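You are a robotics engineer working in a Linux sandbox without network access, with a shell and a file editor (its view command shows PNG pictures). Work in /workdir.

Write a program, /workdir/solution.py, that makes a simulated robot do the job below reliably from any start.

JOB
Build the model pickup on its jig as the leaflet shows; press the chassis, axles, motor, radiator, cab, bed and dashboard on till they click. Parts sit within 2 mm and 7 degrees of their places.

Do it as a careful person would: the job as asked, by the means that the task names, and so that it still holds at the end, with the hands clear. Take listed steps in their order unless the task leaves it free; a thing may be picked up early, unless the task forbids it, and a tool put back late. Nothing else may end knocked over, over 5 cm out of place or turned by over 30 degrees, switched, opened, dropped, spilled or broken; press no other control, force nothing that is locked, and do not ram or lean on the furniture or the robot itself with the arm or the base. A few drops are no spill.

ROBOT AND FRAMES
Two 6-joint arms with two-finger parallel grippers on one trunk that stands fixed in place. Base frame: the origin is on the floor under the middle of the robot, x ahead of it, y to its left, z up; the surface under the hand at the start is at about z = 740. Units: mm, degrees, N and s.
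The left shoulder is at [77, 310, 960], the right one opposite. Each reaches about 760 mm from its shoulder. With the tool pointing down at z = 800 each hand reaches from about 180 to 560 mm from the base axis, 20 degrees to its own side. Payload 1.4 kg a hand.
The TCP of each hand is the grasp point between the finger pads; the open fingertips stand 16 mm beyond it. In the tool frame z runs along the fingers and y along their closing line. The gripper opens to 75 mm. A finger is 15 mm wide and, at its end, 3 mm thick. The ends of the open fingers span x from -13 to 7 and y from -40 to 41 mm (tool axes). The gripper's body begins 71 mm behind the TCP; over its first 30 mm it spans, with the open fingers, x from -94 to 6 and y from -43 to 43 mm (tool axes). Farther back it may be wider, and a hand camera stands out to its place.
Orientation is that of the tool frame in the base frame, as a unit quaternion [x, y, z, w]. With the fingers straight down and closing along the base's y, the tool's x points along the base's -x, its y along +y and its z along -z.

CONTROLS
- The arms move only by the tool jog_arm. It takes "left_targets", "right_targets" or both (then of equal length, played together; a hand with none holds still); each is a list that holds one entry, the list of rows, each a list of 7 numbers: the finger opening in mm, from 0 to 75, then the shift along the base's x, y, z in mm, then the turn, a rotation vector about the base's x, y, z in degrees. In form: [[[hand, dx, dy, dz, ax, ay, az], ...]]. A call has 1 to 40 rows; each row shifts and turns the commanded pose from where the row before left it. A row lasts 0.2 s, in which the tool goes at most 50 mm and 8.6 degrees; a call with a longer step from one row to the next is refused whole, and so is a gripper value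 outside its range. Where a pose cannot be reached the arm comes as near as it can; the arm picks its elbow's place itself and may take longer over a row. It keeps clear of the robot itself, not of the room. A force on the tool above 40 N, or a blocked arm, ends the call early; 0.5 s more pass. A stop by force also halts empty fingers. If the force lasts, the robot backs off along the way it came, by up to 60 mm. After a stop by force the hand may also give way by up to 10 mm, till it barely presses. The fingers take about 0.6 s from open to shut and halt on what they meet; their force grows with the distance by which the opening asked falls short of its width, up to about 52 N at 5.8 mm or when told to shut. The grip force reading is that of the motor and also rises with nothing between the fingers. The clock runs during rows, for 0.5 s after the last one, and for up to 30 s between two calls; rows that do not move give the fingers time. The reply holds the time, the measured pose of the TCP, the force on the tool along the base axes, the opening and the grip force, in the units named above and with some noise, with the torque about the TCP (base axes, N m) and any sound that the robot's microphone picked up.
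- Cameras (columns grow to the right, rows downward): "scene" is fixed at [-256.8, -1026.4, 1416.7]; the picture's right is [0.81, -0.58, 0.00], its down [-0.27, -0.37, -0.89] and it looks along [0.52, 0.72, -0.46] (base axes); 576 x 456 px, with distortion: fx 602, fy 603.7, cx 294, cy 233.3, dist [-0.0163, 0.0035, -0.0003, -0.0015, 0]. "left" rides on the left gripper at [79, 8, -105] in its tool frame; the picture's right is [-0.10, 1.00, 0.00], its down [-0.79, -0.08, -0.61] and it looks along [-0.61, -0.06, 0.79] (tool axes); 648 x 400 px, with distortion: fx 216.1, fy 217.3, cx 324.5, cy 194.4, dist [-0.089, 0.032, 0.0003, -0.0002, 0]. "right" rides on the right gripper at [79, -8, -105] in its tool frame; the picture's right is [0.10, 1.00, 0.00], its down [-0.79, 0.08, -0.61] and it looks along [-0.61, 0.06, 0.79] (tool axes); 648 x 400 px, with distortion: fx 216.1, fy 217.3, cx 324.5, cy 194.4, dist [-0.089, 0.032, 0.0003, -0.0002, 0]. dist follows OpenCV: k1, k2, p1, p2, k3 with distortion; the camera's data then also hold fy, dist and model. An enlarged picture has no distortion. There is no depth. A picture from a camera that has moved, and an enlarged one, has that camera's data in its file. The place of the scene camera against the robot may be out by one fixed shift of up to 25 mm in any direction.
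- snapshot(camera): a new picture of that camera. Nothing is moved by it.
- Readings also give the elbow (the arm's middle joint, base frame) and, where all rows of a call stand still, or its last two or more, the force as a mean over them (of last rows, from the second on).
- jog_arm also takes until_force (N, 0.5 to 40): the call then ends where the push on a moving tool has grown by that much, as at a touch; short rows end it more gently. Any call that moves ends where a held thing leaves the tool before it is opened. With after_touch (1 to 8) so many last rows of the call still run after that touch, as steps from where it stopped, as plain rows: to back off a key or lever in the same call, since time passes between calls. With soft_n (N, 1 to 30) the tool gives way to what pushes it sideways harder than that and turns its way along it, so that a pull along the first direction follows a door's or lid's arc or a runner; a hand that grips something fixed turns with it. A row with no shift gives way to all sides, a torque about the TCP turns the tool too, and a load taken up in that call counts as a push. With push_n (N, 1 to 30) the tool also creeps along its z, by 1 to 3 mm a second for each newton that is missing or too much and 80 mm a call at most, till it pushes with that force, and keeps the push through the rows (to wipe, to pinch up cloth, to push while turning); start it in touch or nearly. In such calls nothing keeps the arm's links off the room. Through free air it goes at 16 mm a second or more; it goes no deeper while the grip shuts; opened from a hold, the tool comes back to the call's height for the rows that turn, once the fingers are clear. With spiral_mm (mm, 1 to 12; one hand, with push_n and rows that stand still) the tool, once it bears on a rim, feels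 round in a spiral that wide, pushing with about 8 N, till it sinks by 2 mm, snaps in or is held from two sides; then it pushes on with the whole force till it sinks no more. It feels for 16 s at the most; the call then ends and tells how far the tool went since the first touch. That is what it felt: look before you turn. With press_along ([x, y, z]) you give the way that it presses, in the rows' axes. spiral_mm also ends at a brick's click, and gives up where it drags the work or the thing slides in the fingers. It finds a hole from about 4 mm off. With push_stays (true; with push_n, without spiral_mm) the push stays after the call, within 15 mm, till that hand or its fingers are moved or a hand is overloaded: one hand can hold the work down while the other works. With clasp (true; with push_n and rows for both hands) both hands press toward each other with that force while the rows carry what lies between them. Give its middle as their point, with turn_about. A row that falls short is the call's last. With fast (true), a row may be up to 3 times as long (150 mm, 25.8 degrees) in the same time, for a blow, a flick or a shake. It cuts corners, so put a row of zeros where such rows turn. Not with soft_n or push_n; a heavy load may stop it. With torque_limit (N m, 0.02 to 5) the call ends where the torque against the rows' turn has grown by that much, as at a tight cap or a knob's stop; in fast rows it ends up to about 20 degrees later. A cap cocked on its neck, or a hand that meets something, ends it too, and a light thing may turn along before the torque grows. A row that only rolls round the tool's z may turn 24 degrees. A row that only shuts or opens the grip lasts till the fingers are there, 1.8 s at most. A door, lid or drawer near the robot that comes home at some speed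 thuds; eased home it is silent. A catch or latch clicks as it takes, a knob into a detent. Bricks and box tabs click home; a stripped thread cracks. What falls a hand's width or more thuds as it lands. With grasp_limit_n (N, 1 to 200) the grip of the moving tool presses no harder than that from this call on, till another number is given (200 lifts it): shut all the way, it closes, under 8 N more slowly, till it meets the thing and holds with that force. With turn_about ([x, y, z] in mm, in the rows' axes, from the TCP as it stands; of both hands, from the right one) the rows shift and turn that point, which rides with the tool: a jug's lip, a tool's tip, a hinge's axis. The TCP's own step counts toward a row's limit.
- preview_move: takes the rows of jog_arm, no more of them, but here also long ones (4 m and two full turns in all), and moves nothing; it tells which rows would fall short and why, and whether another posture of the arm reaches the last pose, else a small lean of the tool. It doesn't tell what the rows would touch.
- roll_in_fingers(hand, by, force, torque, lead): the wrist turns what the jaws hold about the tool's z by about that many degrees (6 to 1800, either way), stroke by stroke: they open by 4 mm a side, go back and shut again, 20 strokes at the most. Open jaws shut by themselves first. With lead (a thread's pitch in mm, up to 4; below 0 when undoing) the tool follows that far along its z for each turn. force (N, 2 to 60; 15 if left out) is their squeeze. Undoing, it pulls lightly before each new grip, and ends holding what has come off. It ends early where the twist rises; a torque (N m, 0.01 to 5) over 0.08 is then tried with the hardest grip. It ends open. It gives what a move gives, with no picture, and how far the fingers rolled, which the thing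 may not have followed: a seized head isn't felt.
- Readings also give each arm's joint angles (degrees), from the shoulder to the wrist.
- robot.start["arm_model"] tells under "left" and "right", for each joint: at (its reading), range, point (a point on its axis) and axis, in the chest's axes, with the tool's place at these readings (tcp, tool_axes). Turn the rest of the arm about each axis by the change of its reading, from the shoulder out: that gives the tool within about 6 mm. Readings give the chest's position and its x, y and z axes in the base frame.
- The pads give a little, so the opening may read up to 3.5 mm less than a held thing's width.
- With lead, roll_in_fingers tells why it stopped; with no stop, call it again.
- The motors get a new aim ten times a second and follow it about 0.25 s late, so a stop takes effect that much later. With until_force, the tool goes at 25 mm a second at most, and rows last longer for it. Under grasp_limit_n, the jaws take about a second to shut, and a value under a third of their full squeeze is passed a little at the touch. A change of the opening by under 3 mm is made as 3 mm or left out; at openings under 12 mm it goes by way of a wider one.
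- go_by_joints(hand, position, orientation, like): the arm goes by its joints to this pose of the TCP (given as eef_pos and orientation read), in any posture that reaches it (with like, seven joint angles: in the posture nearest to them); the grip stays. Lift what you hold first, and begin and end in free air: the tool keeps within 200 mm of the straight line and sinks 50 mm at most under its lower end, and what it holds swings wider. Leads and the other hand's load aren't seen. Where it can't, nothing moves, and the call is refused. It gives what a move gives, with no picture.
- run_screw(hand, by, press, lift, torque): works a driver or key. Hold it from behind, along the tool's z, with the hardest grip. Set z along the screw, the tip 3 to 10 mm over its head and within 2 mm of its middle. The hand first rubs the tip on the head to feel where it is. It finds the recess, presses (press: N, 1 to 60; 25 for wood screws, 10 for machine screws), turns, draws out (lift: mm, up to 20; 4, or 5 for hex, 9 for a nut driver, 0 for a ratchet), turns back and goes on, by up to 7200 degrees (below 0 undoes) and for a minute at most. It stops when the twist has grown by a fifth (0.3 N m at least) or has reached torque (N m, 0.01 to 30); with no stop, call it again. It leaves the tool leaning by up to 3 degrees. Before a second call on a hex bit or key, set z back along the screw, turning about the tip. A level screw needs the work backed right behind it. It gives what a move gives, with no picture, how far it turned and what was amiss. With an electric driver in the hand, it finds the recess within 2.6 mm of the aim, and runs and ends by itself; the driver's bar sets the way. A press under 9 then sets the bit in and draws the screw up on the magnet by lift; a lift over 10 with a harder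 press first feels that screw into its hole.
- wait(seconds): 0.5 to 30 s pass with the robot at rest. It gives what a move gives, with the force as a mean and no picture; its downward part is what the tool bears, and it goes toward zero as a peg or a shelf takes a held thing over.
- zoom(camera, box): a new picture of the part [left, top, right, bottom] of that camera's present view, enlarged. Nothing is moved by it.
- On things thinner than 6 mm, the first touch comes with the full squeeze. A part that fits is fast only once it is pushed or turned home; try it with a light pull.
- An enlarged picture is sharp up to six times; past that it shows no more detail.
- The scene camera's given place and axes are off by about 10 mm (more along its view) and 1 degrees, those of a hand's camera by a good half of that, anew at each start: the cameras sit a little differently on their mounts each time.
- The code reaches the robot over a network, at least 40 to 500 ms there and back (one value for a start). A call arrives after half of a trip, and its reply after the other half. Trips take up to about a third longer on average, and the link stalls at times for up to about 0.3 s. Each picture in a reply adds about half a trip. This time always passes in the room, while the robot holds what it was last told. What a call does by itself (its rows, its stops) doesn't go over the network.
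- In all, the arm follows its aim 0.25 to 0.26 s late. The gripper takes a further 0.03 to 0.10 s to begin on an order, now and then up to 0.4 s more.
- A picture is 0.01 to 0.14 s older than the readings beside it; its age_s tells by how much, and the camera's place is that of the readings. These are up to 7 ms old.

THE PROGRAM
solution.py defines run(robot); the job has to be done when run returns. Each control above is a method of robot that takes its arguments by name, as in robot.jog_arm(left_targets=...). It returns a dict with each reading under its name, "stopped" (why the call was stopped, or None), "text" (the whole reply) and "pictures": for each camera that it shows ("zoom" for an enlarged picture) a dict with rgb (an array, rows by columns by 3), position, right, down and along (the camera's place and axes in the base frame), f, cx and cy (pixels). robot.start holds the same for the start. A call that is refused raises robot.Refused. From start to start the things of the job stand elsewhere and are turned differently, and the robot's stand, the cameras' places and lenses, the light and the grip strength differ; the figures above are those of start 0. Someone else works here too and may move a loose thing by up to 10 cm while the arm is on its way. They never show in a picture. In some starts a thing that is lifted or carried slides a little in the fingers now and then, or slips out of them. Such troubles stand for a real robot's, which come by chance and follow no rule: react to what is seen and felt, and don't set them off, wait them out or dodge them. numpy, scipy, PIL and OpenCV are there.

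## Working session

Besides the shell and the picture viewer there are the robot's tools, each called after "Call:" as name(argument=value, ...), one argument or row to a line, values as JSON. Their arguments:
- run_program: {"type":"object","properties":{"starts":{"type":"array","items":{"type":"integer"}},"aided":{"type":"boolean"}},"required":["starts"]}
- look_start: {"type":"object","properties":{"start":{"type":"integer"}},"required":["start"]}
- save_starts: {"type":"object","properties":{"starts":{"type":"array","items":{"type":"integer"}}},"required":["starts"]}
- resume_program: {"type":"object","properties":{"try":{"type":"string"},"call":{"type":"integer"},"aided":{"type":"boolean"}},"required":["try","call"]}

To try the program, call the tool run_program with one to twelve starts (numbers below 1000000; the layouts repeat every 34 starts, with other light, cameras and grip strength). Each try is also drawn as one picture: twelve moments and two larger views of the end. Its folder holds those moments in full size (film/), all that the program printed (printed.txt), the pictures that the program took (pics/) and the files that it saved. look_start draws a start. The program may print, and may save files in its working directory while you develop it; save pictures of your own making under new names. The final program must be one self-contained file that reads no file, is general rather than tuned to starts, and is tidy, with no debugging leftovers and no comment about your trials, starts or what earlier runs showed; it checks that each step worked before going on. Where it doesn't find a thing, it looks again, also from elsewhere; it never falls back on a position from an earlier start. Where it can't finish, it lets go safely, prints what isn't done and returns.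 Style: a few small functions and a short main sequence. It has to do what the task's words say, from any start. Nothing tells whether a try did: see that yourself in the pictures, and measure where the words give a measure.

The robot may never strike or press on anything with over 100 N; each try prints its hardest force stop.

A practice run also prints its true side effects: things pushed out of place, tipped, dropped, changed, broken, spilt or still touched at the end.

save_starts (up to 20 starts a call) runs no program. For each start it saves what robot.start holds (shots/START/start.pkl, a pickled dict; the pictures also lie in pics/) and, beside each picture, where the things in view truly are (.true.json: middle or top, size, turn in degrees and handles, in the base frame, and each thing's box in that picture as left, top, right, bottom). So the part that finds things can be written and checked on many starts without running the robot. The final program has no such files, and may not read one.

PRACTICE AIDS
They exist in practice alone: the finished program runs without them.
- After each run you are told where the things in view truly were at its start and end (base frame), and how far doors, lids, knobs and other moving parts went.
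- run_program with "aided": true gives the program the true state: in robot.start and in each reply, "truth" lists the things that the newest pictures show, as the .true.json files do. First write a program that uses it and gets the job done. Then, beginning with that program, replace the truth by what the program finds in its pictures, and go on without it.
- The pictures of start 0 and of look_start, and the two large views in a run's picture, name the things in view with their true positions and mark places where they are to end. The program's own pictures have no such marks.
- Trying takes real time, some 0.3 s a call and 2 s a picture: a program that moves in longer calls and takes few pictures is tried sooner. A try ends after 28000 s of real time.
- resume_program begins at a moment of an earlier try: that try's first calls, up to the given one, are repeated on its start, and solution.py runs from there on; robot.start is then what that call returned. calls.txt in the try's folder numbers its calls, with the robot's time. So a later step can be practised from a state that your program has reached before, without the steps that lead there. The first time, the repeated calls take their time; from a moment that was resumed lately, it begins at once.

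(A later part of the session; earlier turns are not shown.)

View /workdir/m.png

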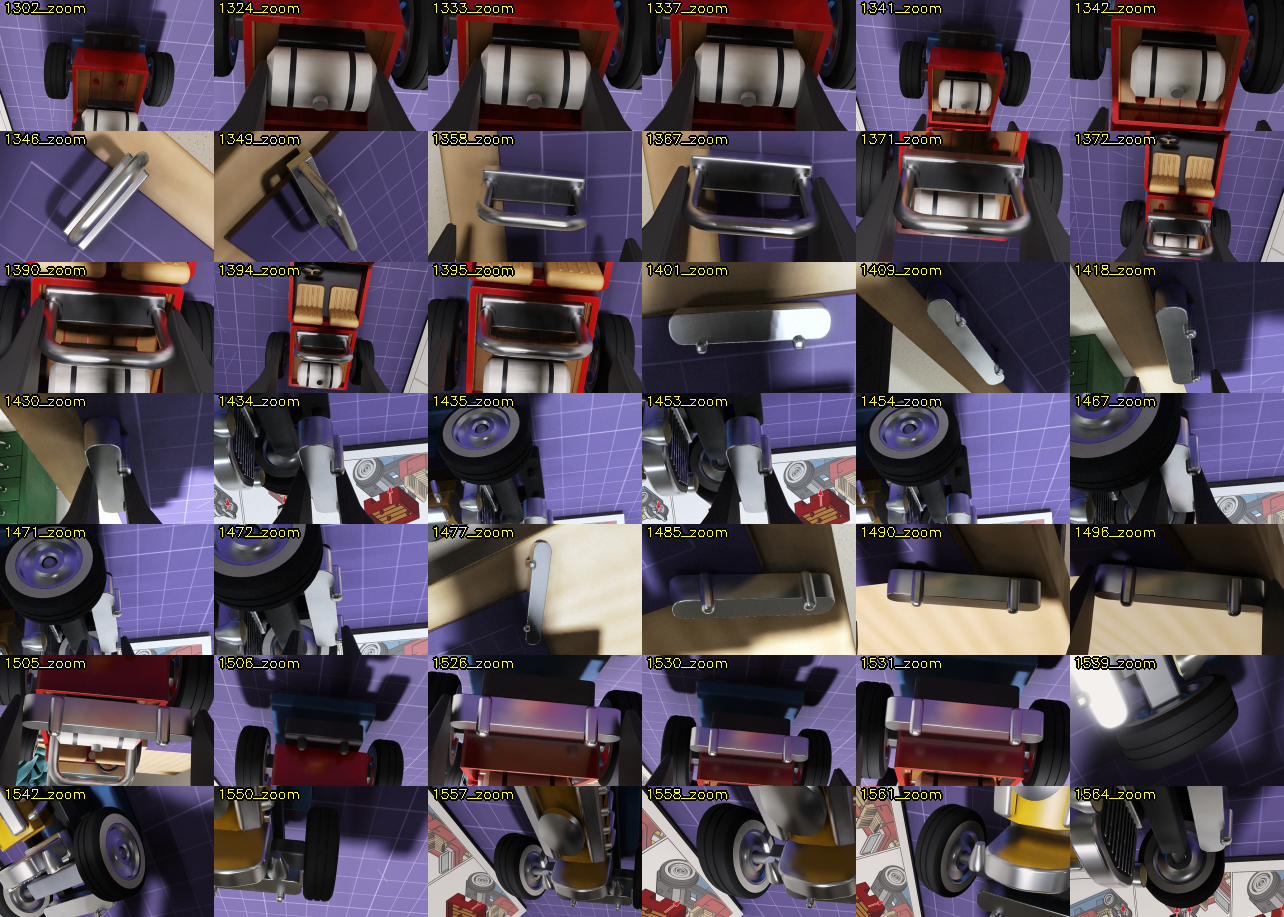

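Call:
run_program(
  starts=[108,110,122,128,131,132],
)

```text
start 108: the program ran to its end; ended at 2597 s after 2195 calls; force stops 0; side effects: none; picture: runs/066_start108/film.png
truly, at the start (base frame, mm): chrome truck bumper middle [252.0, 392.0, 754.0], turned -173.0 degrees; whitewall wheel middle [384.0, 361.0, 773.0], turned -90.0 degrees; whitewall wheel middle [430.0, 361.0, 773.0], turned -90.0 degrees; chrome truck bumper middle [296.0, 330.0, 754.0], turned -90.0 degrees; whitewall wheel middle [476.0, 361.0, 773.0], turned -90.0 degrees; whitewall wheel middle [522.0, 361.0, 773.0], turned -90.0 degrees; tan bucket seat middle [375.0, 173.0, 763.0], turned -101.0 degrees; tan bucket seat middle [545.0, 126.0, 763.0], turned 114.0 degrees; chrome windshield middle [383.0, 70.0, 761.0], turned -30.0 degrees; chrome roll bar middle [453.0, -244.0, 769.0], turned 17.0 degrees; white fuel tank middle [598.0, -222.0, 760.0], turned -17.0 degrees; black chassis middle [323.0, 60.0, 754.0], turned -90.0 degrees; gray axle middle [505.0, 222.0, 751.0], turned -134.0 degrees; gray axle middle [393.0, 244.0, 751.0], turned -41.0 degrees; yellow truck motor middle [264.0, 173.0, 765.0], turned -86.0 degrees; chrome radiator shell middle [228.0, 79.0, 751.0], turned -162.0 degrees
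truly, at the end (base frame, mm): chrome truck bumper middle [453.0, -58.0, 796.0], turned 89.0 degrees; whitewall wheel middle [411.0, -28.0, 793.0], turned -90.0 degrees; whitewall wheel middle [410.0, 158.0, 793.0], turned -90.0 degrees; chrome truck bumper middle [453.0, 179.0, 796.0], turned -90.0 degrees; whitewall wheel middle [495.0, 159.0, 793.0], turned -90.0 degrees; whitewall wheel middle [495.0, -27.0, 793.0], turned -90.0 degrees; tan bucket seat middle [466.0, 32.0, 815.0], turned -90.0 degrees; tan bucket seat middle [439.0, 32.0, 815.0], turned -91.0 degrees; chrome windshield middle [453.0, 71.0, 842.0], turned 90.0 degrees; chrome roll bar middle [453.0, 0.0, 828.0], turned 90.0 degrees; white fuel tank middle [453.0, -30.0, 818.0], turned 90.0 degrees; black chassis middle [453.0, 60.0, 786.0], turned -90.0 degrees; gray axle middle [453.0, 158.0, 793.0], turned -90.0 degrees; gray axle middle [453.0, -28.0, 793.0], turned -90.0 degrees; yellow truck motor middle [453.0, 107.0, 807.0], turned -90.0 degrees; chrome radiator shell middle [453.0, 141.0, 809.0], turned -90.0 degrees
The pickup is built.

start 110: the program ran to its end; ended at 3431 s after 2669 calls; force stops 0; side effects: none; picture: runs/066_start110/film.png
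truly, at the start (base frame, mm): chrome truck bumper middle [349.0, 362.0, 754.0], turned -130.0 degrees; whitewall wheel middle [434.0, 311.0, 773.0], turned -90.0 degrees; whitewall wheel middle [480.0, 311.0, 773.0], turned -90.0 degrees; chrome truck bumper middle [437.0, 112.0, 754.0], turned 12.0 degrees; whitewall wheel middle [526.0, 311.0, 773.0], turned -90.0 degrees; whitewall wheel middle [572.0, 311.0, 773.0], turned -90.0 degrees; tan bucket seat middle [260.0, -51.0, 752.0], turned -161.0 degrees; tan bucket seat middle [586.0, -34.0, 763.0], turned 53.0 degrees; chrome windshield middle [307.0, -238.0, 761.0], turned 57.0 degrees; chrome roll bar middle [630.0, -293.0, 769.0], turned 148.0 degrees; white fuel tank middle [513.0, -330.0, 760.0], turned -137.0 degrees; black chassis middle [373.0, 10.0, 754.0], turned -90.0 degrees; gray axle middle [582.0, 108.0, 751.0], turned 176.0 degrees; gray axle middle [516.0, 208.0, 751.0], turned 59.0 degrees; yellow truck motor middle [397.0, 213.0, 765.0], turned -157.0 degrees; chrome radiator shell middle [317.0, 181.0, 753.0], turned 119.0 degrees
truly, at the end (base frame, mm): chrome truck bumper middle [503.0, -108.0, 796.0], turned 90.0 degrees; whitewall wheel middle [461.0, -78.0, 793.0], turned -90.0 degrees; whitewall wheel middle [461.0, 108.0, 793.0], turned -90.0 degrees; chrome truck bumper middle [503.0, 128.0, 796.0], turned -90.0 degrees; whitewall wheel middle [545.0, 108.0, 793.0], turned -90.0 degrees; whitewall wheel middle [545.0, -78.0, 793.0], turned -90.0 degrees; tan bucket seat middle [490.0, -19.0, 815.0], turned -90.0 degrees; tan bucket seat middle [516.0, -19.0, 815.0], turned -90.0 degrees; chrome windshield middle [503.0, 21.0, 842.0], turned 90.0 degrees; chrome roll bar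 middle [503.0, -51.0, 828.0], turned -91.0 degrees; white fuel tank middle [503.0, -80.0, 818.0], turned -90.0 degrees; black chassis middle [503.0, 10.0, 786.0], turned -90.0 degrees; gray axle middle [503.0, 108.0, 793.0], turned 90.0 degrees; yellow truck motor middle [503.0, 57.0, 807.0], turned -90.0 degrees; chrome radiator shell middle [503.0, 91.0, 809.0], turned -89.0 degrees; red truck cab middle [503.0, -3.0, 805.0], turned -90.0 degrees
axle: it is no longer where it was
wheel: the fingers did not close on it as they should
The pickup is built.

start 122: the program ran to its end; ended at 1070 s after 581 calls; force stops 0; side effects: none; picture: runs/066_start122/film.png
truly, at the start (base frame, mm): chrome truck bumper middle [354.0, 292.0, 754.0], turned 118.0 degrees; whitewall wheel middle [484.0, 261.0, 773.0], turned -90.0 degrees; whitewall wheel middle [530.0, 261.0, 773.0], turned -90.0 degrees; chrome truck bumper middle [396.0, 230.0, 754.0], turned -90.0 degrees; whitewall wheel middle [576.0, 261.0, 773.0], turned -90.0 degrees; whitewall wheel middle [622.0, 261.0, 773.0], turned -90.0 degrees; tan bucket seat middle [485.0, -198.0, 763.0], turned -75.0 degrees; tan bucket seat middle [621.0, 52.0, 763.0], turned 49.0 degrees; chrome windshield middle [348.0, -125.0, 761.0], turned -90.0 degrees; chrome roll bar middle [674.0, -366.0, 769.0], turned 72.0 degrees; white fuel tank middle [512.0, -411.0, 758.0], turned -7.0 degrees; black chassis middle [423.0, -40.0, 754.0], turned -90.0 degrees; gray axle middle [593.0, 135.0, 751.0], turned -90.0 degrees; gray axle middle [502.0, 200.0, 751.0], turned -91.0 degrees; yellow truck motor middle [502.0, 150.0, 765.0], turned -159.0 degrees; chrome radiator shell middle [326.0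, 219.0, 750.0], turned 157.0 degrees
truly, at the end (base frame, mm): chrome truck bumper middle [354.0, 292.0, 754.0], turned 118.0 degrees; whitewall wheel middle [483.0, 261.0, 773.0], turned -90.0 degrees; whitewall wheel middle [511.0, 58.0, 793.0], turned -90.0 degrees; chrome truck bumper middle [396.0, 230.0, 754.0], turned -90.0 degrees; whitewall wheel middle [575.0, 261.0, 773.0], turned -90.0 degrees; whitewall wheel middle [621.0, 261.0, 773.0], turned -90.0 degrees; tan bucket seat middle [485.0, -198.0, 763.0], turned -75.0 degrees; tan bucket seat middle [635.0, -36.0, 763.0], turned 29.0 degrees; chrome windshield middle [348.0, -125.0, 761.0], turned -90.0 degrees; chrome roll bar middle [674.0, -366.0, 769.0], turned 72.0 degrees; white fuel tank middle [512.0, -411.0, 758.0], turned -7.0 degrees; black chassis middle [553.0, -40.0, 786.0], turned -90.0 degrees; gray axle middle [554.0, 58.0, 793.0], turned -90.0 degrees; gray axle middle [552.0, -128.0, 793.0], turned -90.0 degrees; yellow truck motor middle [502.0, 150.0, 765.0], turned -159.0 degrees; chrome radiator shell middle [326.0, 219.0, 750.0], turned 157.0 degrees
seat: it is no longer where it was
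wheel: the fingers find no way to put it in
wheel: the fingers find no way to put it in
wheel: the fingers find no way to put it in
wheel: the fingers find no way to put it in
Not built in: wheel, wheel, wheel, motor, radiator, cab, seat, seat, dashboard, windshield, bed, tank, roll bar, bumper, bumper.

start 128: the program ran to its end; ended at 2135 s after 1567 calls; force stops 0; side effects: none; picture: runs/066_start128/film.png
truly, at the start (base frame, mm): chrome truck bumper middle [275.0, 22.0, 750.0], turned 8.0 degrees; whitewall wheel middle [434.0, 261.0, 773.0], turned -90.0 degrees; whitewall wheel middle [480.0, 261.0, 773.0], turned -90.0 degrees; chrome truck bumper middle [297.0, 141.0, 754.0], turned -174.0 degrees; whitewall wheel middle [526.0, 261.0, 773.0], turned -90.0 degrees; whitewall wheel middle [572.0, 261.0, 773.0], turned -90.0 degrees; tan bucket seat middle [411.0, -284.0, 763.0], turned -112.0 degrees; tan bucket seat middle [427.0, -21.0, 763.0], turned -175.0 degrees; chrome windshield middle [305.0, -235.0, 761.0], turned 128.0 degrees; chrome roll bar middle [442.0, -377.0, 769.0], turned -154.0 degrees; white fuel tank middle [363.0, -392.0, 760.0], turned -15.0 degrees; black chassis middle [373.0, -40.0, 754.0], turned -90.0 degrees; gray axle middle [351.0, 221.0, 751.0], turned 11.0 degrees; gray axle middle [596.0, -1.0, 751.0], turned -2.0 degrees; yellow truck motor middle [445.0, 127.0, 765.0], turned 70.0 degrees; chrome radiator shell middle [318.0, 59.0, 753.0], turned 170.0 degrees
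truly, at the end (base frame, mm): chrome truck bumper middle [503.0, -159.0, 796.0], turned 91.0 degrees; whitewall wheel middle [461.0, -128.0, 793.0], turned -89.0 degrees; whitewall wheel middle [460.0, 58.0, 793.0], turned -90.0 degrees; chrome truck bumper middle [503.0, 79.0, 796.0], turned -90.0 degrees; whitewall wheel middle [545.0, 58.0, 793.0], turned -90.0 degrees; whitewall wheel middle [545.0, -127.0, 793.0], turned -89.0 degrees; tan bucket seat middle [516.0, -69.0, 815.0], turned -90.0 degrees; tan bucket seat middle [489.0, -69.0, 815.0], turned -90.0 degrees; chrome windshield middle [503.0, -29.0, 842.0], turned 90.0 degrees; chrome roll bar middle [503.0, -101.0, 828.0], turned -90.0 degrees; white fuel tank middle [503.0, -130.0, 818.0], turned -90.0 degrees; black chassis middle [503.0, -40.0, 786.0], turned -90.0 degrees; gray axle middle [503.0, 58.0, 793.0], turned 90.0 degrees; gray axle middle [503.0, -128.0, 793.0], turned -89.0 degrees; yellow truck motor middle [503.0, 7.0, 807.0], turned -89.0 degrees; chrome radiator shell middle [503.0, 41.0, 809.0], turned -90.0 degrees
The pickup is built.

start 131: the program ran to its end; ended at 2398 s after 1487 calls; force stops 0; side effects: none; picture: runs/066_start131/film.png
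truly, at the start (base frame, mm): chrome truck bumper middle [440.0, 230.0, 748.0], turned 97.0 degrees; whitewall wheel middle [484.0, 161.0, 773.0], turned -90.0 degrees; whitewall wheel middle [530.0, 161.0, 773.0], turned -90.0 degrees; chrome truck bumper middle [345.0, -82.0, 754.0], turned 128.0 degrees; whitewall wheel middle [576.0, 161.0, 773.0], turned -90.0 degrees; whitewall wheel middle [622.0, 161.0, 773.0], turned -90.0 degrees; tan bucket seat middle [403.0, -404.0, 763.0], turned 152.0 degrees; tan bucket seat middle [358.0, -154.0, 763.0], turned 132.0 degrees; chrome windshield middle [641.0, -232.0, 761.0], turned -12.0 degrees; chrome roll bar middle [428.0, -480.0, 769.0], turned 139.0 degrees; white fuel tank middle [692.0, -462.0, 760.0], turned 89.0 degrees; black chassis middle [423.0, -140.0, 754.0], turned -90.0 degrees; gray axle middle [485.0, -184.0, 751.0], turned -9.0 degrees; gray axle middle [610.0, 20.0, 751.0], turned 104.0 degrees; yellow truck motor middle [443.0, 29.0, 765.0], turned -59.0 degrees; chrome radiator shell middle [356.0, 52.0, 753.0], turned -92.0 degrees
truly, at the end (base frame, mm): chrome truck bumper middle [554.0, -258.0, 796.0], turned 91.0 degrees; whitewall wheel middle [511.0, -228.0, 793.0], turned -90.0 degrees; whitewall wheel middle [510.0, -43.0, 793.0], turned -89.0 degrees; chrome truck bumper middle [553.0, -21.0, 796.0], turned -89.0 degrees; whitewall wheel middle [596.0, -41.0, 793.0], turned -89.0 degrees; whitewall wheel middle [596.0, -228.0, 793.0], turned -90.0 degrees; tan bucket seat middle [567.0, -169.0, 815.0], turned -90.0 degrees; tan bucket seat middle [540.0, -168.0, 815.0], turned -89.0 degrees; chrome windshield middle [553.0, -129.0, 842.0], turned -89.0 degrees; chrome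 roll bar middle [553.0, -201.0, 828.0], turned 90.0 degrees; white fuel tank middle [554.0, -230.0, 818.0], turned 90.0 degrees; black chassis middle [553.0, -140.0, 786.0], turned -90.0 degrees; gray axle middle [554.0, -228.0, 793.0], turned -90.0 degrees; gray axle middle [553.0, -42.0, 793.0], turned 91.0 degrees; yellow truck motor middle [553.0, -93.0, 807.0], turned -89.0 degrees; chrome radiator shell middle [553.0, -59.0, 809.0], turned -90.0 degrees
The pickup is built.

start 132: the program ran to its end; ended at 2572 s after 1967 calls; force stops 0; side effects: none; picture: runs/066_start132/film.png
truly, at the start (base frame, mm): chrome truck bumper middle [320.0, 256.0, 748.0], turned 1.0 degrees; whitewall wheel middle [484.0, 261.0, 773.0], turned -90.0 degrees; whitewall wheel middle [530.0, 261.0, 773.0], turned -90.0 degrees; chrome truck bumper middle [422.0, 123.0, 754.0], turned -143.0 degrees; whitewall wheel middle [576.0, 261.0, 773.0], turned -90.0 degrees; whitewall wheel middle [622.0, 261.0, 773.0], turned -90.0 degrees; tan bucket seat middle [439.0, 29.0, 763.0], turned -40.0 degrees; tan bucket seat middle [397.0, -195.0, 763.0], turned 55.0 degrees; chrome windshield middle [333.0, -191.0, 761.0], turned 144.0 degrees; chrome roll bar middle [449.0, -328.0, 769.0], turned 32.0 degrees; white fuel tank middle [434.0, -407.0, 758.0], turned 50.0 degrees; black chassis middle [358.0, -3.0, 754.0], turned -92.0 degrees; gray axle middle [403.0, 203.0, 751.0], turned -78.0 degrees; gray axle middle [593.0, 187.0, 751.0], turned -90.0 degrees; yellow truck motor middle [500.0, 166.0, 765.0], turned 171.0 degrees; chrome radiator shell middle [625.0, -42.0, 753.0], turned 10.0 degrees
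truly, at the end (base frame, mm): chrome truck bumper middle [554.0, -159.0, 796.0], turned 90.0 degrees; whitewall wheel middle [511.0, -128.0, 793.0], turned -90.0 degrees; whitewall wheel middle [511.0, 57.0, 793.0], turned -89.0 degrees; chrome truck bumper middle [553.0, 78.0, 796.0], turned -91.0 degrees; whitewall wheel middle [595.0, 58.0, 793.0], turned -89.0 degrees; whitewall wheel middle [596.0, -129.0, 793.0], turned 90.0 degrees; tan bucket seat middle [540.0, -69.0, 815.0], turned -90.0 degrees; tan bucket seat middle [567.0, -69.0, 815.0], turned -90.0 degrees; chrome windshield middle [553.0, -30.0, 842.0], turned 90.0 degrees; chrome roll bar middle [554.0, -102.0, 828.0], turned -89.0 degrees; white fuel tank middle [553.0, -130.0, 818.0], turned -90.0 degrees; black chassis middle [553.0, -40.0, 786.0], turned -90.0 degrees; gray axle middle [553.0, 58.0, 793.0], turned -89.0 degrees; yellow truck motor middle [553.0, 7.0, 807.0], turned -89.0 degrees; chrome radiator shell middle [553.0, 41.0, 809.0], turned -89.0 degrees; red truck cab middle [553.0, -53.0, 805.0], turned -89.0 degrees
The pickup is built.
```

View /workdir/runs/066_start122/film.png

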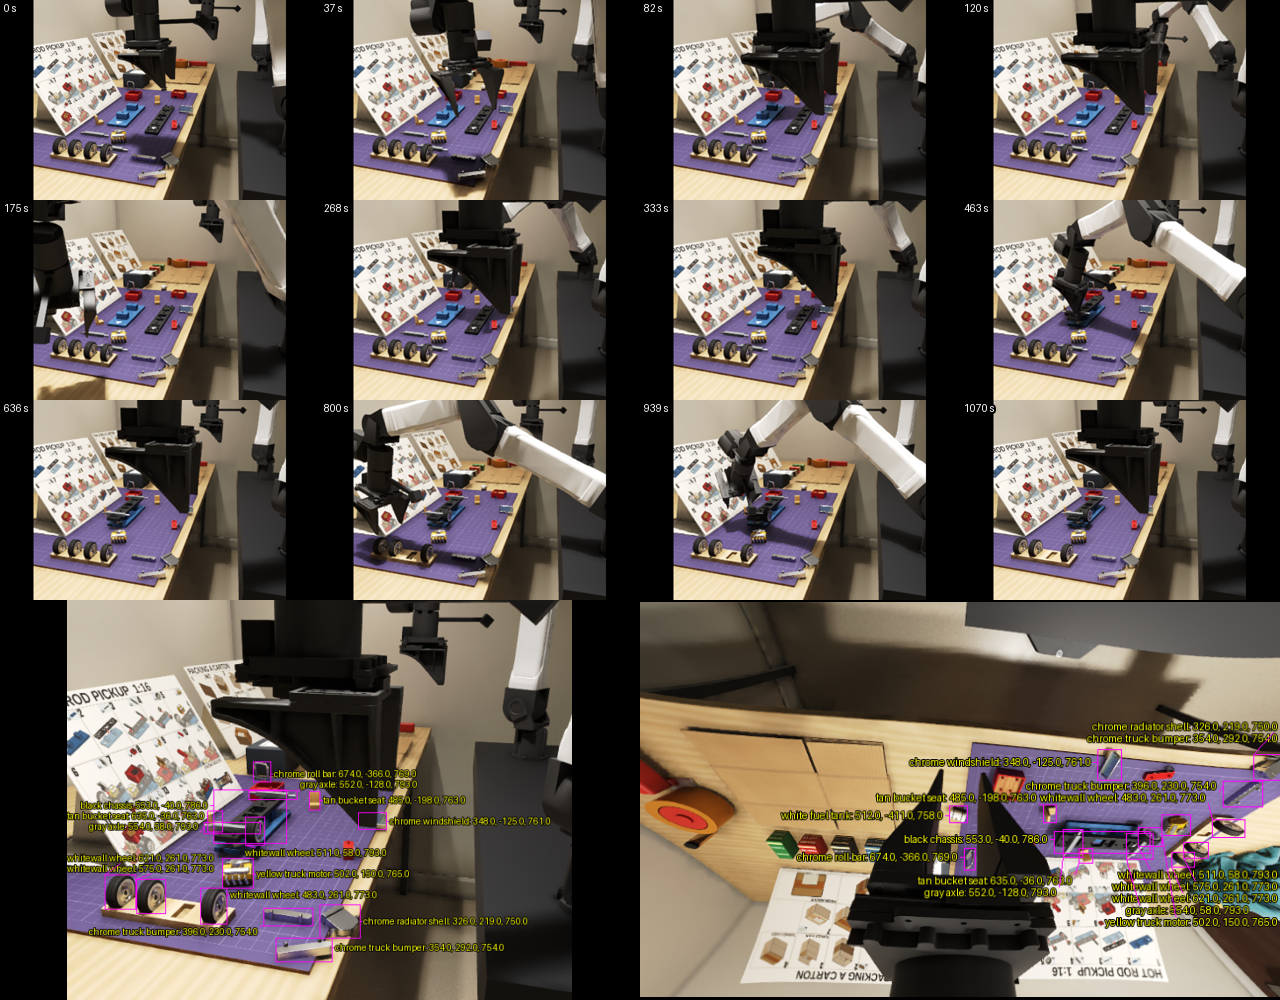

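```bash
cd /workdir; sed -n '175,330p' src/11_planning.py
```

```text
    rests, tools, costs = releases_of(kind)
    leave, take = ((places @ some).reshape(-1, *tools.shape[1:]) for some in (tools, rests[:, None] @ grips_of(kind)[0]))
    others = np.vstack([points, *(thing.cloud for thing in bench.model)])
    taken = cKDTree(others[:, :2]).query(apply((places[:, 0] @ rests).reshape(-1, 4, 4), kind.shape.cloud[::9])[..., :2], distance_upper_bound=8)[0]
    costs = np.where(np.isfinite(taken).any(1)[:, None], np.inf, np.tile(costs, (len(places), 1)))
    return Stage(bench, kind, points, leave, costs), Stage(bench, kind, points, take)


def grip_costs_now(bench, kind):
    """What each grip costs each arm; those like one that failed cost more."""
    grips, _, costs = grips_of(kind)
    costs = np.tile(costs, (len(bench.arms), 1))
    for move in bench.failed_moves:
        if move.part.kind.name == kind.name:
            apart = np.min([norm(step_to(alike @ move.grip, grips), axis=1) for alike in kind.turns], 0) / 25
            costs += np.outer([6 if arm is move.arm else 2 for arm in bench.arms], np.exp(-apart ** 2))
    return costs


def way_up(bench, part):
    """The way in which a loose part is lifted: straight up, unless it hangs on an axle or lies under something."""
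    shape, points, base = part.kind.shape, bench.points(part), bench.arms[0].calibration.base

    def room(way):
        frames = moved(part.pose, np.r_[[LIFT / 2 * way], LIFT * way + np.outer((0, 15, 30, 50), Z)])
        return min(*(room_in(shape, frame, points, 5) for frame in frames), *room_at_shelf(shape, inv(base) @ frames[1:])) + 4 * way[2]

    ways = [slot.way for slot in bench.slots if slot.kind is part.kind and norm(part.pose[:3, 3] - slot.place[:3, 3]) < 18]
    return ways[0] if ways else max([Z, *(spin(2, range(0, 360, 30))[:, None] @ spin(1, (40, 72)))[..., :3, 2].reshape(-1, 3)], key=room)


def first_move(bench, part, route, last):
    (start, first, arm, which), (stage, second, _, _) = route[:2]
    grip = start.grips[which]
    return Move(part, bench.arms[arm], grip, start.widths[which], start.tools[first, which] @ inv(grip), stage.tools[second, which] @ inv(grip),
                (start.openings[first, arm, which], stage.openings[second, arm, which]), start.way, last)


def plan(bench, part, slot, without=()):
    """The first move on the cheapest route of a part to a slot, by way of the mat if need be; or None."""
    kind, points = part.kind, bench.points(part, *without)
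    grips, grip_costs = kind.turns[:, None] @ grips_of(kind)[0], grip_costs_now(bench, kind)
    start = Stage(bench, kind, points, part.pose @ grips, way=way_up(bench, part))
    goal = Stage(bench, kind, points, slot.place @ grips, way=slot.way, care=2 + slot.clicks)
    cost, route = checked_route(grip_costs, start, goal)
    if cost > REGRIP_COST + 5:
        start.check_all(), goal.check_all()
        cost, route = checked_route(grip_costs, start, goal, *on_the_mat(bench, part, points))
    return first_move(bench, part, route, len(route) == 2) if cost < np.inf else None


def cost_to_take(bench, part, others):
    """What the cheapest grip on a part costs where it lies, with some more things on the bench."""
    kind, points = part.kind, np.vstack([bench.points(part), *(thing.cloud for thing in others)])
    stage = Stage(bench, kind, points, part.pose @ kind.turns[:, None] @ grips_of(kind)[0], care=0.5)
    return checked_route(grip_costs_now(bench, kind), stage, stage)[0]


def plan_aside(bench, part):
    """A move of a part to a free spot of the mat, or None."""
    kind, points = part.kind, bench.points(part)
    start = Stage(bench, kind, points, part.pose @ kind.turns[:, None] @ grips_of(kind)[0], way=way_up(bench, part))
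    start.check_all()
    cost, route = checked_route(grip_costs_now(bench, kind), start, on_the_mat(bench, part, points)[0])
    return first_move(bench, part, route, False) if cost < np.inf else None


def plan_push_in(bench, slot):
    """A move that takes hold of the wheel in a slot, by the outer part of its tread, and leaves it there."""
    wheel, outward = slot.part, 4 * slot.way
    stage = Stage(bench, WHEEL, bench.points(wheel), moved(wheel.pose, outward) @ ROUND[:, None] @ grips_of(WHEEL)[0], way=slot.way)
    cost, route = checked_route(grip_costs_now(bench, WHEEL), stage, stage)
    if cost == np.inf:
        raise Mishap("the fingers find no way to take it")
    move = first_move(bench, wheel, route, True)
    source = moved(move.source, -outward)
    return replace(move, source=source, grip=inv(source) @ move.source @ move.grip)


def plan_put_back(bench, move):
    """The tool's pose in which to leave a part after a move has failed: held as it was found, at a roomy spot on the mat."""
    arm, hand, points = move.arm, hand_shape(move.openings[0]), bench.points(move.part)
    lying = moved(move.source, -np.r_[move.source[:2, 3], apply(move.source, move.part.kind.shape.outline)[:, 2].min()])
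    spots = np.r_[free_spots(bench, move.part), [move.source[:3, 3] * (1, 1, 0)]]
    frames = (spin(2, np.arange(0, 360, 30), spots[:, None]) @ lying).reshape(-1, 4, 4)

    def room(frame):
        tools = np.array(poses_around(frame @ move.grip, Z))
        return min(room_in(move.part.kind.shape, frame, points, 15), *room_at_trunk(arm, tools, hand), *arm.margin(tools),
                   *(room_in(hand, tool, points, 15) for tool in tools[:2]))

    return max(frames, key=room) @ move.grip


def plan_skewed(bench, part):
    """A move to a roomy spot with the pads somewhat out of line with the part, which may turn between them; or None."""
    kind = replace(part.kind, skews=SKEWS)
    stage = Stage(bench, kind, bench.points(part), part.pose @ kind.turns[:, None] @ grips_of(kind)[0], way=way_up(bench, part), care=0.5)
    cost, route = checked_route(grip_costs_now(bench, kind), stage, stage)
    if cost == np.inf:
        return None
    move = first_move(bench, part, route, False)
    return replace(move, target=plan_put_back(bench, move) @ inv(move.grip), skewed=True)


def plan_press(bench, slot):
    """An arm, and the pose in which the lowest edge of its shut fingertips touches the part in a slot.
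    Each further press prefers another yaw."""
    yaw, lean = np.array(list(itertools.product(range(-165, 181, 15), range(-30, 41, 10)))).T
    tools, hand, points = tool_down((0, 0, 0), yaw, lean), hand_shape(0), bench.points()
    tips = apply(tools, hand.corners[hand.corners[:, 2] > 15])
    lowest = tips[..., 2:] < tips[..., 2:].min(1, keepdims=True) + 0.1
    tools = moved(tools, apply(slot.place, slot.spot) - tips.mean(1, where=lowest))
    margins = np.array([np.minimum(arm.margin(tools), arm.margin(moved(tools, 25 * slot.way))) for arm in bench.arms])
    costs = np.where(margins > 2, 5 * np.exp(-margins.clip(0) / 5) + (lean / 12) ** 2 + np.sin(np.radians(yaw - 60 * slot.presses + 60)) ** 2, np.inf)
    for k in np.flatnonzero(np.isfinite(costs).any(0)):
        room = min(room_in(hand, moved(tools[k], height * slot.way), points, 5) for height in (5, 15, 25))
        costs[:, k] += 8 * np.exp(-room / 1.5) if room > 1 else np.inf
    if costs.min() == np.inf:
        raise Mishap("no finger gets at it")
    arm, k = np.unravel_index(costs.argmin(), costs.shape)
    return bench.arms[arm], tools[k]


def strokes_for(bench, part, points):
    """The strokes by which a part can slide on the mat, those first that take it farthest from the trunk and from other things."""
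    shape, strokes = part.kind.shape, 50 * spin(2, range(0, 360, 20))[:, :3, 0]
    rooms = np.array([[room_in(shape, frame, points, 30) for frame in moved(part.pose, np.outer(range(6), stroke) / 4)] for stroke in strokes])
    ahead, now = (apply(inv(bench.arms[0].calibration.base), part.middle + way)[..., 0].clip(0, 270) for way in (strokes, 0))
    free = (rooms.min(1) > min(rooms[0, 0], 3) - 0.5) & (ahead >= now) & on_mat(part.middle + strokes, -15)
    free &= room_below(shape.outline, moved(part.pose, strokes)) > -2
    return strokes[free][np.argsort(-(ahead + rooms[:, -1] / 2)[free])]


def plan_nudge(bench, part):
    """An arm, the pose of its shut fingertips behind a part, and the stroke that pushes the part into the open."""
    hand, points, cloud = hand_shape(0), bench.points(part), part.cloud
    tools = tool_down((0, 0, 0), *np.array(list(itertools.product(range(-165, 181, 15), range(0, 41, 10), (-40, -20, 0, 20, 40)))).T)
    tools = moved(tools, part.middle * (1, 1, 0) - apply(tools, [(0, 0, 16)])[:, 0])
    tools = moved(tools, np.outer(3 + part.heights[0] - apply(tools, hand.outline)[..., 2].min(1), Z))
    fingers = apply(tools, hand.edges[::2, :3])
    for stroke in strokes_for(bench, part, points):
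        way = unit(stroke)
        in_line = abs((cloud - part.middle) @ np.cross(Z, way)) < 15
        front = np.where(fingers[..., 2] < part.heights[1] + 2, fingers @ way, -np.inf).max(1)
        behind = moved(tools, np.outer((cloud[in_line] @ way).min() - 4 - front, way))
        stops = np.array([behind @ pose(-STAND_OFF * Z), behind @ pose(-STAND_OFF / 2 * Z), behind, moved(behind, stroke / 2), moved(behind, stroke)])
        margins = np.array([np.minimum(arm.margin(stops).min(0), room_at_trunk(arm, behind, hand)) for arm in bench.arms])
        costs = np.where(margins > 2, 8 * np.exp(-margins.clip(0) / 5) + lean_cost(behind), np.inf)
        for k, which in np.argwhere(costs < np.inf)[np.argsort(costs[costs < np.inf])]:
            if bench.room_on_way(bench.arms[k], bench.arms[k].joints(stops[:, which]), points, [(hand, pose())]) > 2 \
                    and min(room_in(hand, stop, cloud, 3) for stop in stops[:3, which]) > 2:
                return bench.arms[k], behind[which], stroke
    raise Mishap("the fingers find no way to take it")
```

```bash
cd /workdir; cat src/10_survey.py; cat dev/sim.py
```

```text
# ---------------------------------------------------------------- taking stock

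FIRST_LOOKS = [((310, 200, 970), 0, -5, 0), ((330, 330, 940), 50, -5, 0), ((300, 120, 930), -50, -5, 15),
               ((380, 200, 920), 0, 15, -20), ((350, 80, 900), 100, 0, 0)]
BENCH_LOW, BENCH_HIGH = np.array([-50, -460]), np.array([430, 440])


def find_leaflet(views):
    """The leaflet, which faces the robot, or None. Its foot tells little of how far to the side it stands."""
    space = Space(views, (100, -350), (500, 350))
    guesses = [guess for _, guess in space.guesses(LEAFLET, np.ones_like(space.seen), 30) if guess[0, 0] > 0.7][:2]
    found = [examine(LEAFLET, guess @ pose(shift * Y), views, ()) for guess in guesses for shift in range(-60, 61, 20)]
    return max((thing for thing in found if thing.quality > FAIR), key=lambda thing: thing.quality, default=None)


def get_bearings(bench):
    """From high up, lets each arm learn from the mat's grid where it is, and finds the leaflet, which stands
    in the arms' way. Gives the pictures."""
    for arm in bench.arms:
        arm.through([joints_for(arm.side, parked(arm))])
        arm.anchor()
    for shift in ((0, 0, 0), (40, 30, 10), (-30, -40, 30), (-30, 60, 20)):
        views = []
        for arm in bench.arms:
            arm.forget()
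            for place, yaw, lean, sideways in FIRST_LOOKS:
                tool = tool_down(np.add(place, shift) * (1, -arm.side, 1), yaw * arm.side, lean, sideways * arm.side)
                arm.through([joints_for(arm.side, tool)])
                views += [view for view in [arm.look()] if view.sure]
            arm.through([joints_for(arm.side, parked(arm))])
        right, left = (apply(arm.calibration.base, shoulder(arm.side)) - shoulder(arm.side) for arm in bench.arms)
        leaflet = all(len(arm.calibration.sights) > 2 for arm in bench.arms) and norm(right - left) < 15 and find_leaflet(views)
        if leaflet:
            bench.things.append(leaflet)
            return views
    raise Mishap("the mat and the leaflet are not to be seen")


def look_over(bench, low, high, looks, views):
    """Adds so many pictures of a part of the bench with each arm that it concerns, each with two enlargements."""
    spots = np.array([(x, y, 10.0) for x in np.linspace(low[0] + 50, high[0] - 50, 5) for y in np.linspace(low[1] + 60, high[1] - 60, 9)])
    spots, views = spots[room_from(bench.all_of(LEAFLET), spots) > 0], list(views)
    for arm in bench.arms:
        own = spots[spots[:, 1] * arm.side < 50]
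        tools = bench.vantages(arm, own[::len(own) // 12 + 1], 270) if len(own) else ()
        for _ in range(looks if len(tools) else 0):
            view = bench.go_and_look(arm, tools[room_below(hand_shape(OPEN).outline, tools) > 90], own, views)
            if view and view.sure:
                views += [view, *(arm.enlarge(view, view.size * [(left, 0), (left + 0.5, 0.5)]) for left in (0, 0.5))]
    return views


def find_clutter(views, things):
    """Points on whatever else stands on the table: no view sees the bare bench through it. It may overhang a little."""
    cells = np.moveaxis(np.mgrid[0:80:6, 0:500:4, -580:580:4], 0, -1)[..., [1, 2, 0]].astype(np.float32)
    solid = np.ones(cells.shape[:3], bool) & (room_from(things, cells[0].reshape(-1, 3)).reshape(cells.shape[1:3]) > 12)
    for view in (view.straightened() for view in views if view.dist.any()):
        bare = paint_odds(view, edges_in(view)[0] @ view.camera[:3, :3].T, paints=(), table=ANY_TABLE)[..., 0] * view.shown
        bare = cv2.erode(bare.astype(np.uint8), np.ones((5, 5)), borderValue=0)
        solid &= sample(bare, view.pixels(cells).reshape(-1, cells.shape[2], 2)).reshape(solid.shape) < 190
    solid = ndimage.binary_opening(solid, np.ones((3, 3, 3)))
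    solid = ndimage.binary_dilation(np.cumprod(solid, 0), np.ones((1, 3, 3)), 9, solid)
    return cells[solid & ~ndimage.binary_erosion(solid)].astype(float)


def take_stock(bench, views=()):
    """Looks over the whole bench and finds anew all things that are not yet built in."""
    views = look_over(bench, BENCH_LOW, BENCH_HIGH, 7, views)
    space = Space(views, BENCH_LOW, BENCH_HIGH)
    bench.things = [thing for thing in bench.things if not thing.loose]
    for kinds in ([JIG, RACK], PARTS):
        found, bench.suspects = find_things(space, views, bench.missing(kinds), bench.things)
        bench.things += found
    bench.clutter = find_clutter(views, bench.things)


def look_around(bench, place):
    """Looks for missing parts about the place where one of them was last."""
    low, high = np.maximum(place[:2] - 180, BENCH_LOW).round(), np.minimum(place[:2] + 180, BENCH_HIGH).round()
    views = look_over(bench, low, high, 4, ())
    space = Space(views, low, high)
    found, suspects = find_things(space, views, bench.missing(PARTS), bench.things)
    bench.add(found)
    bench.suspects[:0] = suspects
"""offline: random layouts, ideal execution; reports where the planner is stuck. usage: sim.py first count"""
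import sys,glob,re,io,contextlib;sys.path.insert(0,'/workdir/dev')
from pw import *
POOL={}
for f in sorted(glob.glob('/workdir/runs/0[3-5]*_start*/log.txt')):
    for l in open(f):
        if 'stock 1 ' in l and 'missing []' in l:
            for m in re.findall(r'([a-z ]+?) q\d+ \((-?\d+),(-?\d+)',l.split('clutter')[1]): POOL.setdefault(m[0].strip(),set()).add((int(m[1])//4*4,int(m[2])//4*4))
            break
BASES=[sorted(glob.glob(r+'/s[0-9]*.pkl'))[0] for r in sorted(glob.glob('/workdir/runs/05[129]_*')) if glob.glob(r+'/s[0-9]*.pkl')]
def drop(kind,frame):
    P=kind.shape.cloud[::2];P=np.r_[P,kind.shape.corners];best=None;t=np.zeros(2)
    def h(t):
        F=stepped(kind.shape,frame,np.r_[0,0,0,t,0]);Q=apply(F,P);F=moved(F,-(Q[:,2]-np.where(on_mat(Q,0),0,-6)).min()*Z);return apply(F,kind.weight_middle)[2],F
    best=h(t)
    for s in(1.5,1.5,.5):
        for _ in range(15):
            c=min(((h(t+s*np.array(d)),d) for d in[(np.cos(a),np.sin(a)) for a in np.arange(16)*np.pi/8]),key=lambda c:c[0][0])
            if c[0][0]>best[0]-1e-3: break
            best,t=c[0],t+s*np.array(c[1])
    return best[1]
def layout(seed):
    rng=np.random.default_rng(seed);f=BASES[seed%len(BASES)];b,slots,_,_=pk.load(f,vars(lib));b.slots=slots;b.suspects=[];b.failed_moves=[]
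    b.things+=[Thing(k,pose()) for k,n in b.missing(PARTS).items() for _ in range(n)];assert not any(s.part for s in slots),f
    loose=[t for t in b.things if t.loose and t.kind is not WHEEL];b.things=[t for t in b.things if t not in loose];tree=cKDTree(b.clutter[b.clutter[:,2]>15][:,:2])
    for t in sorted(loose,key=lambda t:-t.kind.shape.radius):
        pool=sorted(POOL[t.kind.name]);rest=t.kind.rests[0][0] if t.kind is not RADIATOR else min((r for r,_ in t.kind.rests),key=lambda r:r[2,0])
        for k in range(3000):
            p=np.array(pool[rng.integers(len(pool))])+rng.normal(size=2)*(15+k/20)
            t.pose=spin(2,rng.uniform(0,360) if t.kind is not CHASSIS or rng.random()<.4 else rng.normal(90,15),(*p,0))@rest;c=t.cloud[::4]
            if max(-22,b.arms[0].calibration.base[0,3]+172)<p[0]<390 and abs(p[1])<390 and room_from(b.things,c).min()>14 and tree.query(c[:,:2])[0].min()>20 and min(room_from([t],o.cloud[::9]).min() for o in b.things)>0: break
        if not on_mat(t.cloud,0).all(): t.pose=drop(t.kind,t.pose)
        b.things.append(t)
    return b,f
NOTE=[]
def carry(b,m,slot=None):
    if slot: slot.part=m.part;m.part.pose=slot.place;m.part.built_in=True
    else: m.part.pose=settled(m.part.kind,m.target);NOTE.append(m.part.kind.name[:4]+('~%s%s%s'%(m.source[:2,3].round(),describe(m.source@m.grip),(m.grip[:3,1]*10).round(1)) if m.skewed else '>'))
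def nudge(b,part):
    a,T,s=plan_nudge(b,part);part.pose=moved(part.pose,.8*s);NOTE.append(part.kind.name[:4]+'!nudge%s%s%s'%(apply(inv(a.calibration.base),part.middle)[:2].round(),(part.pose[:2,1]*10).round(),s[:2].round()))
def locate(b,kind,near): return min((t for t in b.all_of(kind) if not t.built_in),key=lambda t:norm(t.middle-near))
lib.carry,lib.nudge,lib.locate,lib.inspect,lib.is_home=carry,nudge,locate,lambda *a:True,lambda *a:True
def sim(seed):
  try: sim_(seed)
  except Exception as e: import traceback;print(seed,'ERROR',traceback.format_exc()[-300:].replace('\n',' '),flush=True)
def sim_(seed):
    b,f=layout(seed);t=time.time();NOTE.clear();clear_site(b);NOTE.append('|')
    for slot in b.slots:
        part=locate(b,slot.kind,slot.place[:3,3])
        if slot.kind is WHEEL and seed%6 or slot.kind is not WHEEL and cost_to_take(b,part,[])<7 and seed%6: slot.part=part;part.pose=slot.place;part.built_in=True;continue
        pk.save('/tmp/sim_%d.pkl'%seed,(b,b.slots,0,0));at=part.middle.round();n=len(NOTE)
        with contextlib.redirect_stdout(io.StringIO()) as o: ok=fill(b,slot)
        if not ok or len(NOTE)-n>4: pk.save('/workdir/runs/sim/%d.pkl'%seed,pk.load('/tmp/sim_%d.pkl'%seed,vars(lib)));NOTE.append('%s %s at %s: %s'%('LONG' if ok else 'STUCK',slot.kind.name,at,o.getvalue().split('\n')[0]))
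        if not ok: break
    print(seed,f.split('/')[-2],'%.0fs'%(time.time()-t),' '.join(NOTE),flush=True)
if __name__=='__main__':
    for seed in range(int(sys.argv[1]),int(sys.argv[1])+int(sys.argv[2])): sim(seed)
```

```bash
cd /workdir; export OMP_NUM_THREADS=1 OPENBLAS_NUM_THREADS=1; grep -h "stock 1 take_stock" runs/05[129]_*/log.txt runs/062_*/log.txt | sed -E 's/.*missing (\[[^]]*\]).*suspects(.*)/\1 \2/' | sort | uniq -c; sed -n 1,6p src/08_bench.py; cat dev/pw.py | head -12
```

```text
      1 ['bed', 'bumper']  bed q44 (106,-338) bumper q33 (334,97) bumper q30 (334,178)
      1 ['bed']  bed q44 (311,-327)
     21 []  


# ---------------------------------------------------------------- the bench and the room on it

@dataclass(eq=False)
class Thing:
"""offline: costs of the grips for the next slot. usage: pw.py run/sNNNN.pkl [x y z of part]"""
import sys,time;sys.path[:0]=['/workdir','/workdir/dev']
import lib,pk
from lib import *
np.set_printoptions(precision=1,suppress=True,linewidth=200)
def describe(T): return '%d/%d'%(round(np.degrees(np.arctan2(-T[1,0],-T[0,0]))),round(np.degrees(np.arccos(-T[2,2].clip(-1,1)))))
def state(f):
    b,slots,n,_=pk.load('/workdir/runs/'+f,vars(lib));b.slots=slots;b.suspects=getattr(b,'suspects',[])
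    slot=next(s for s in slots if s.part is None);part=min((t for t in b.all_of(slot.kind) if not t.built_in),key=lambda t:norm(t.middle-slot.place[:3,3]));return b,slot,part
def told(m): return 'NONE' if m is None else '%s w%.1f o%s %s>%s %s m%.0f,%.0f'%(m.arm.name,m.width,[round(o-m.width) for o in m.openings],describe(m.source@m.grip),describe(m.target@m.grip),'last' if m.last else 'regrip %s'%m.target[:2,3],m.arm.margin(m.source@m.grip),m.arm.margin(m.target@m.grip))
if __name__=='__main__':
    b,slot,part=state(sys.argv[1]);kind=part.kind;points=b.points(part);print(part.middle,slot.place[:3,3],b.arms[0].calibration.base[:3,3],[ (t.kind.name,t.middle) for t in b.things if t.kind in(LEAFLET,RACK)])
```

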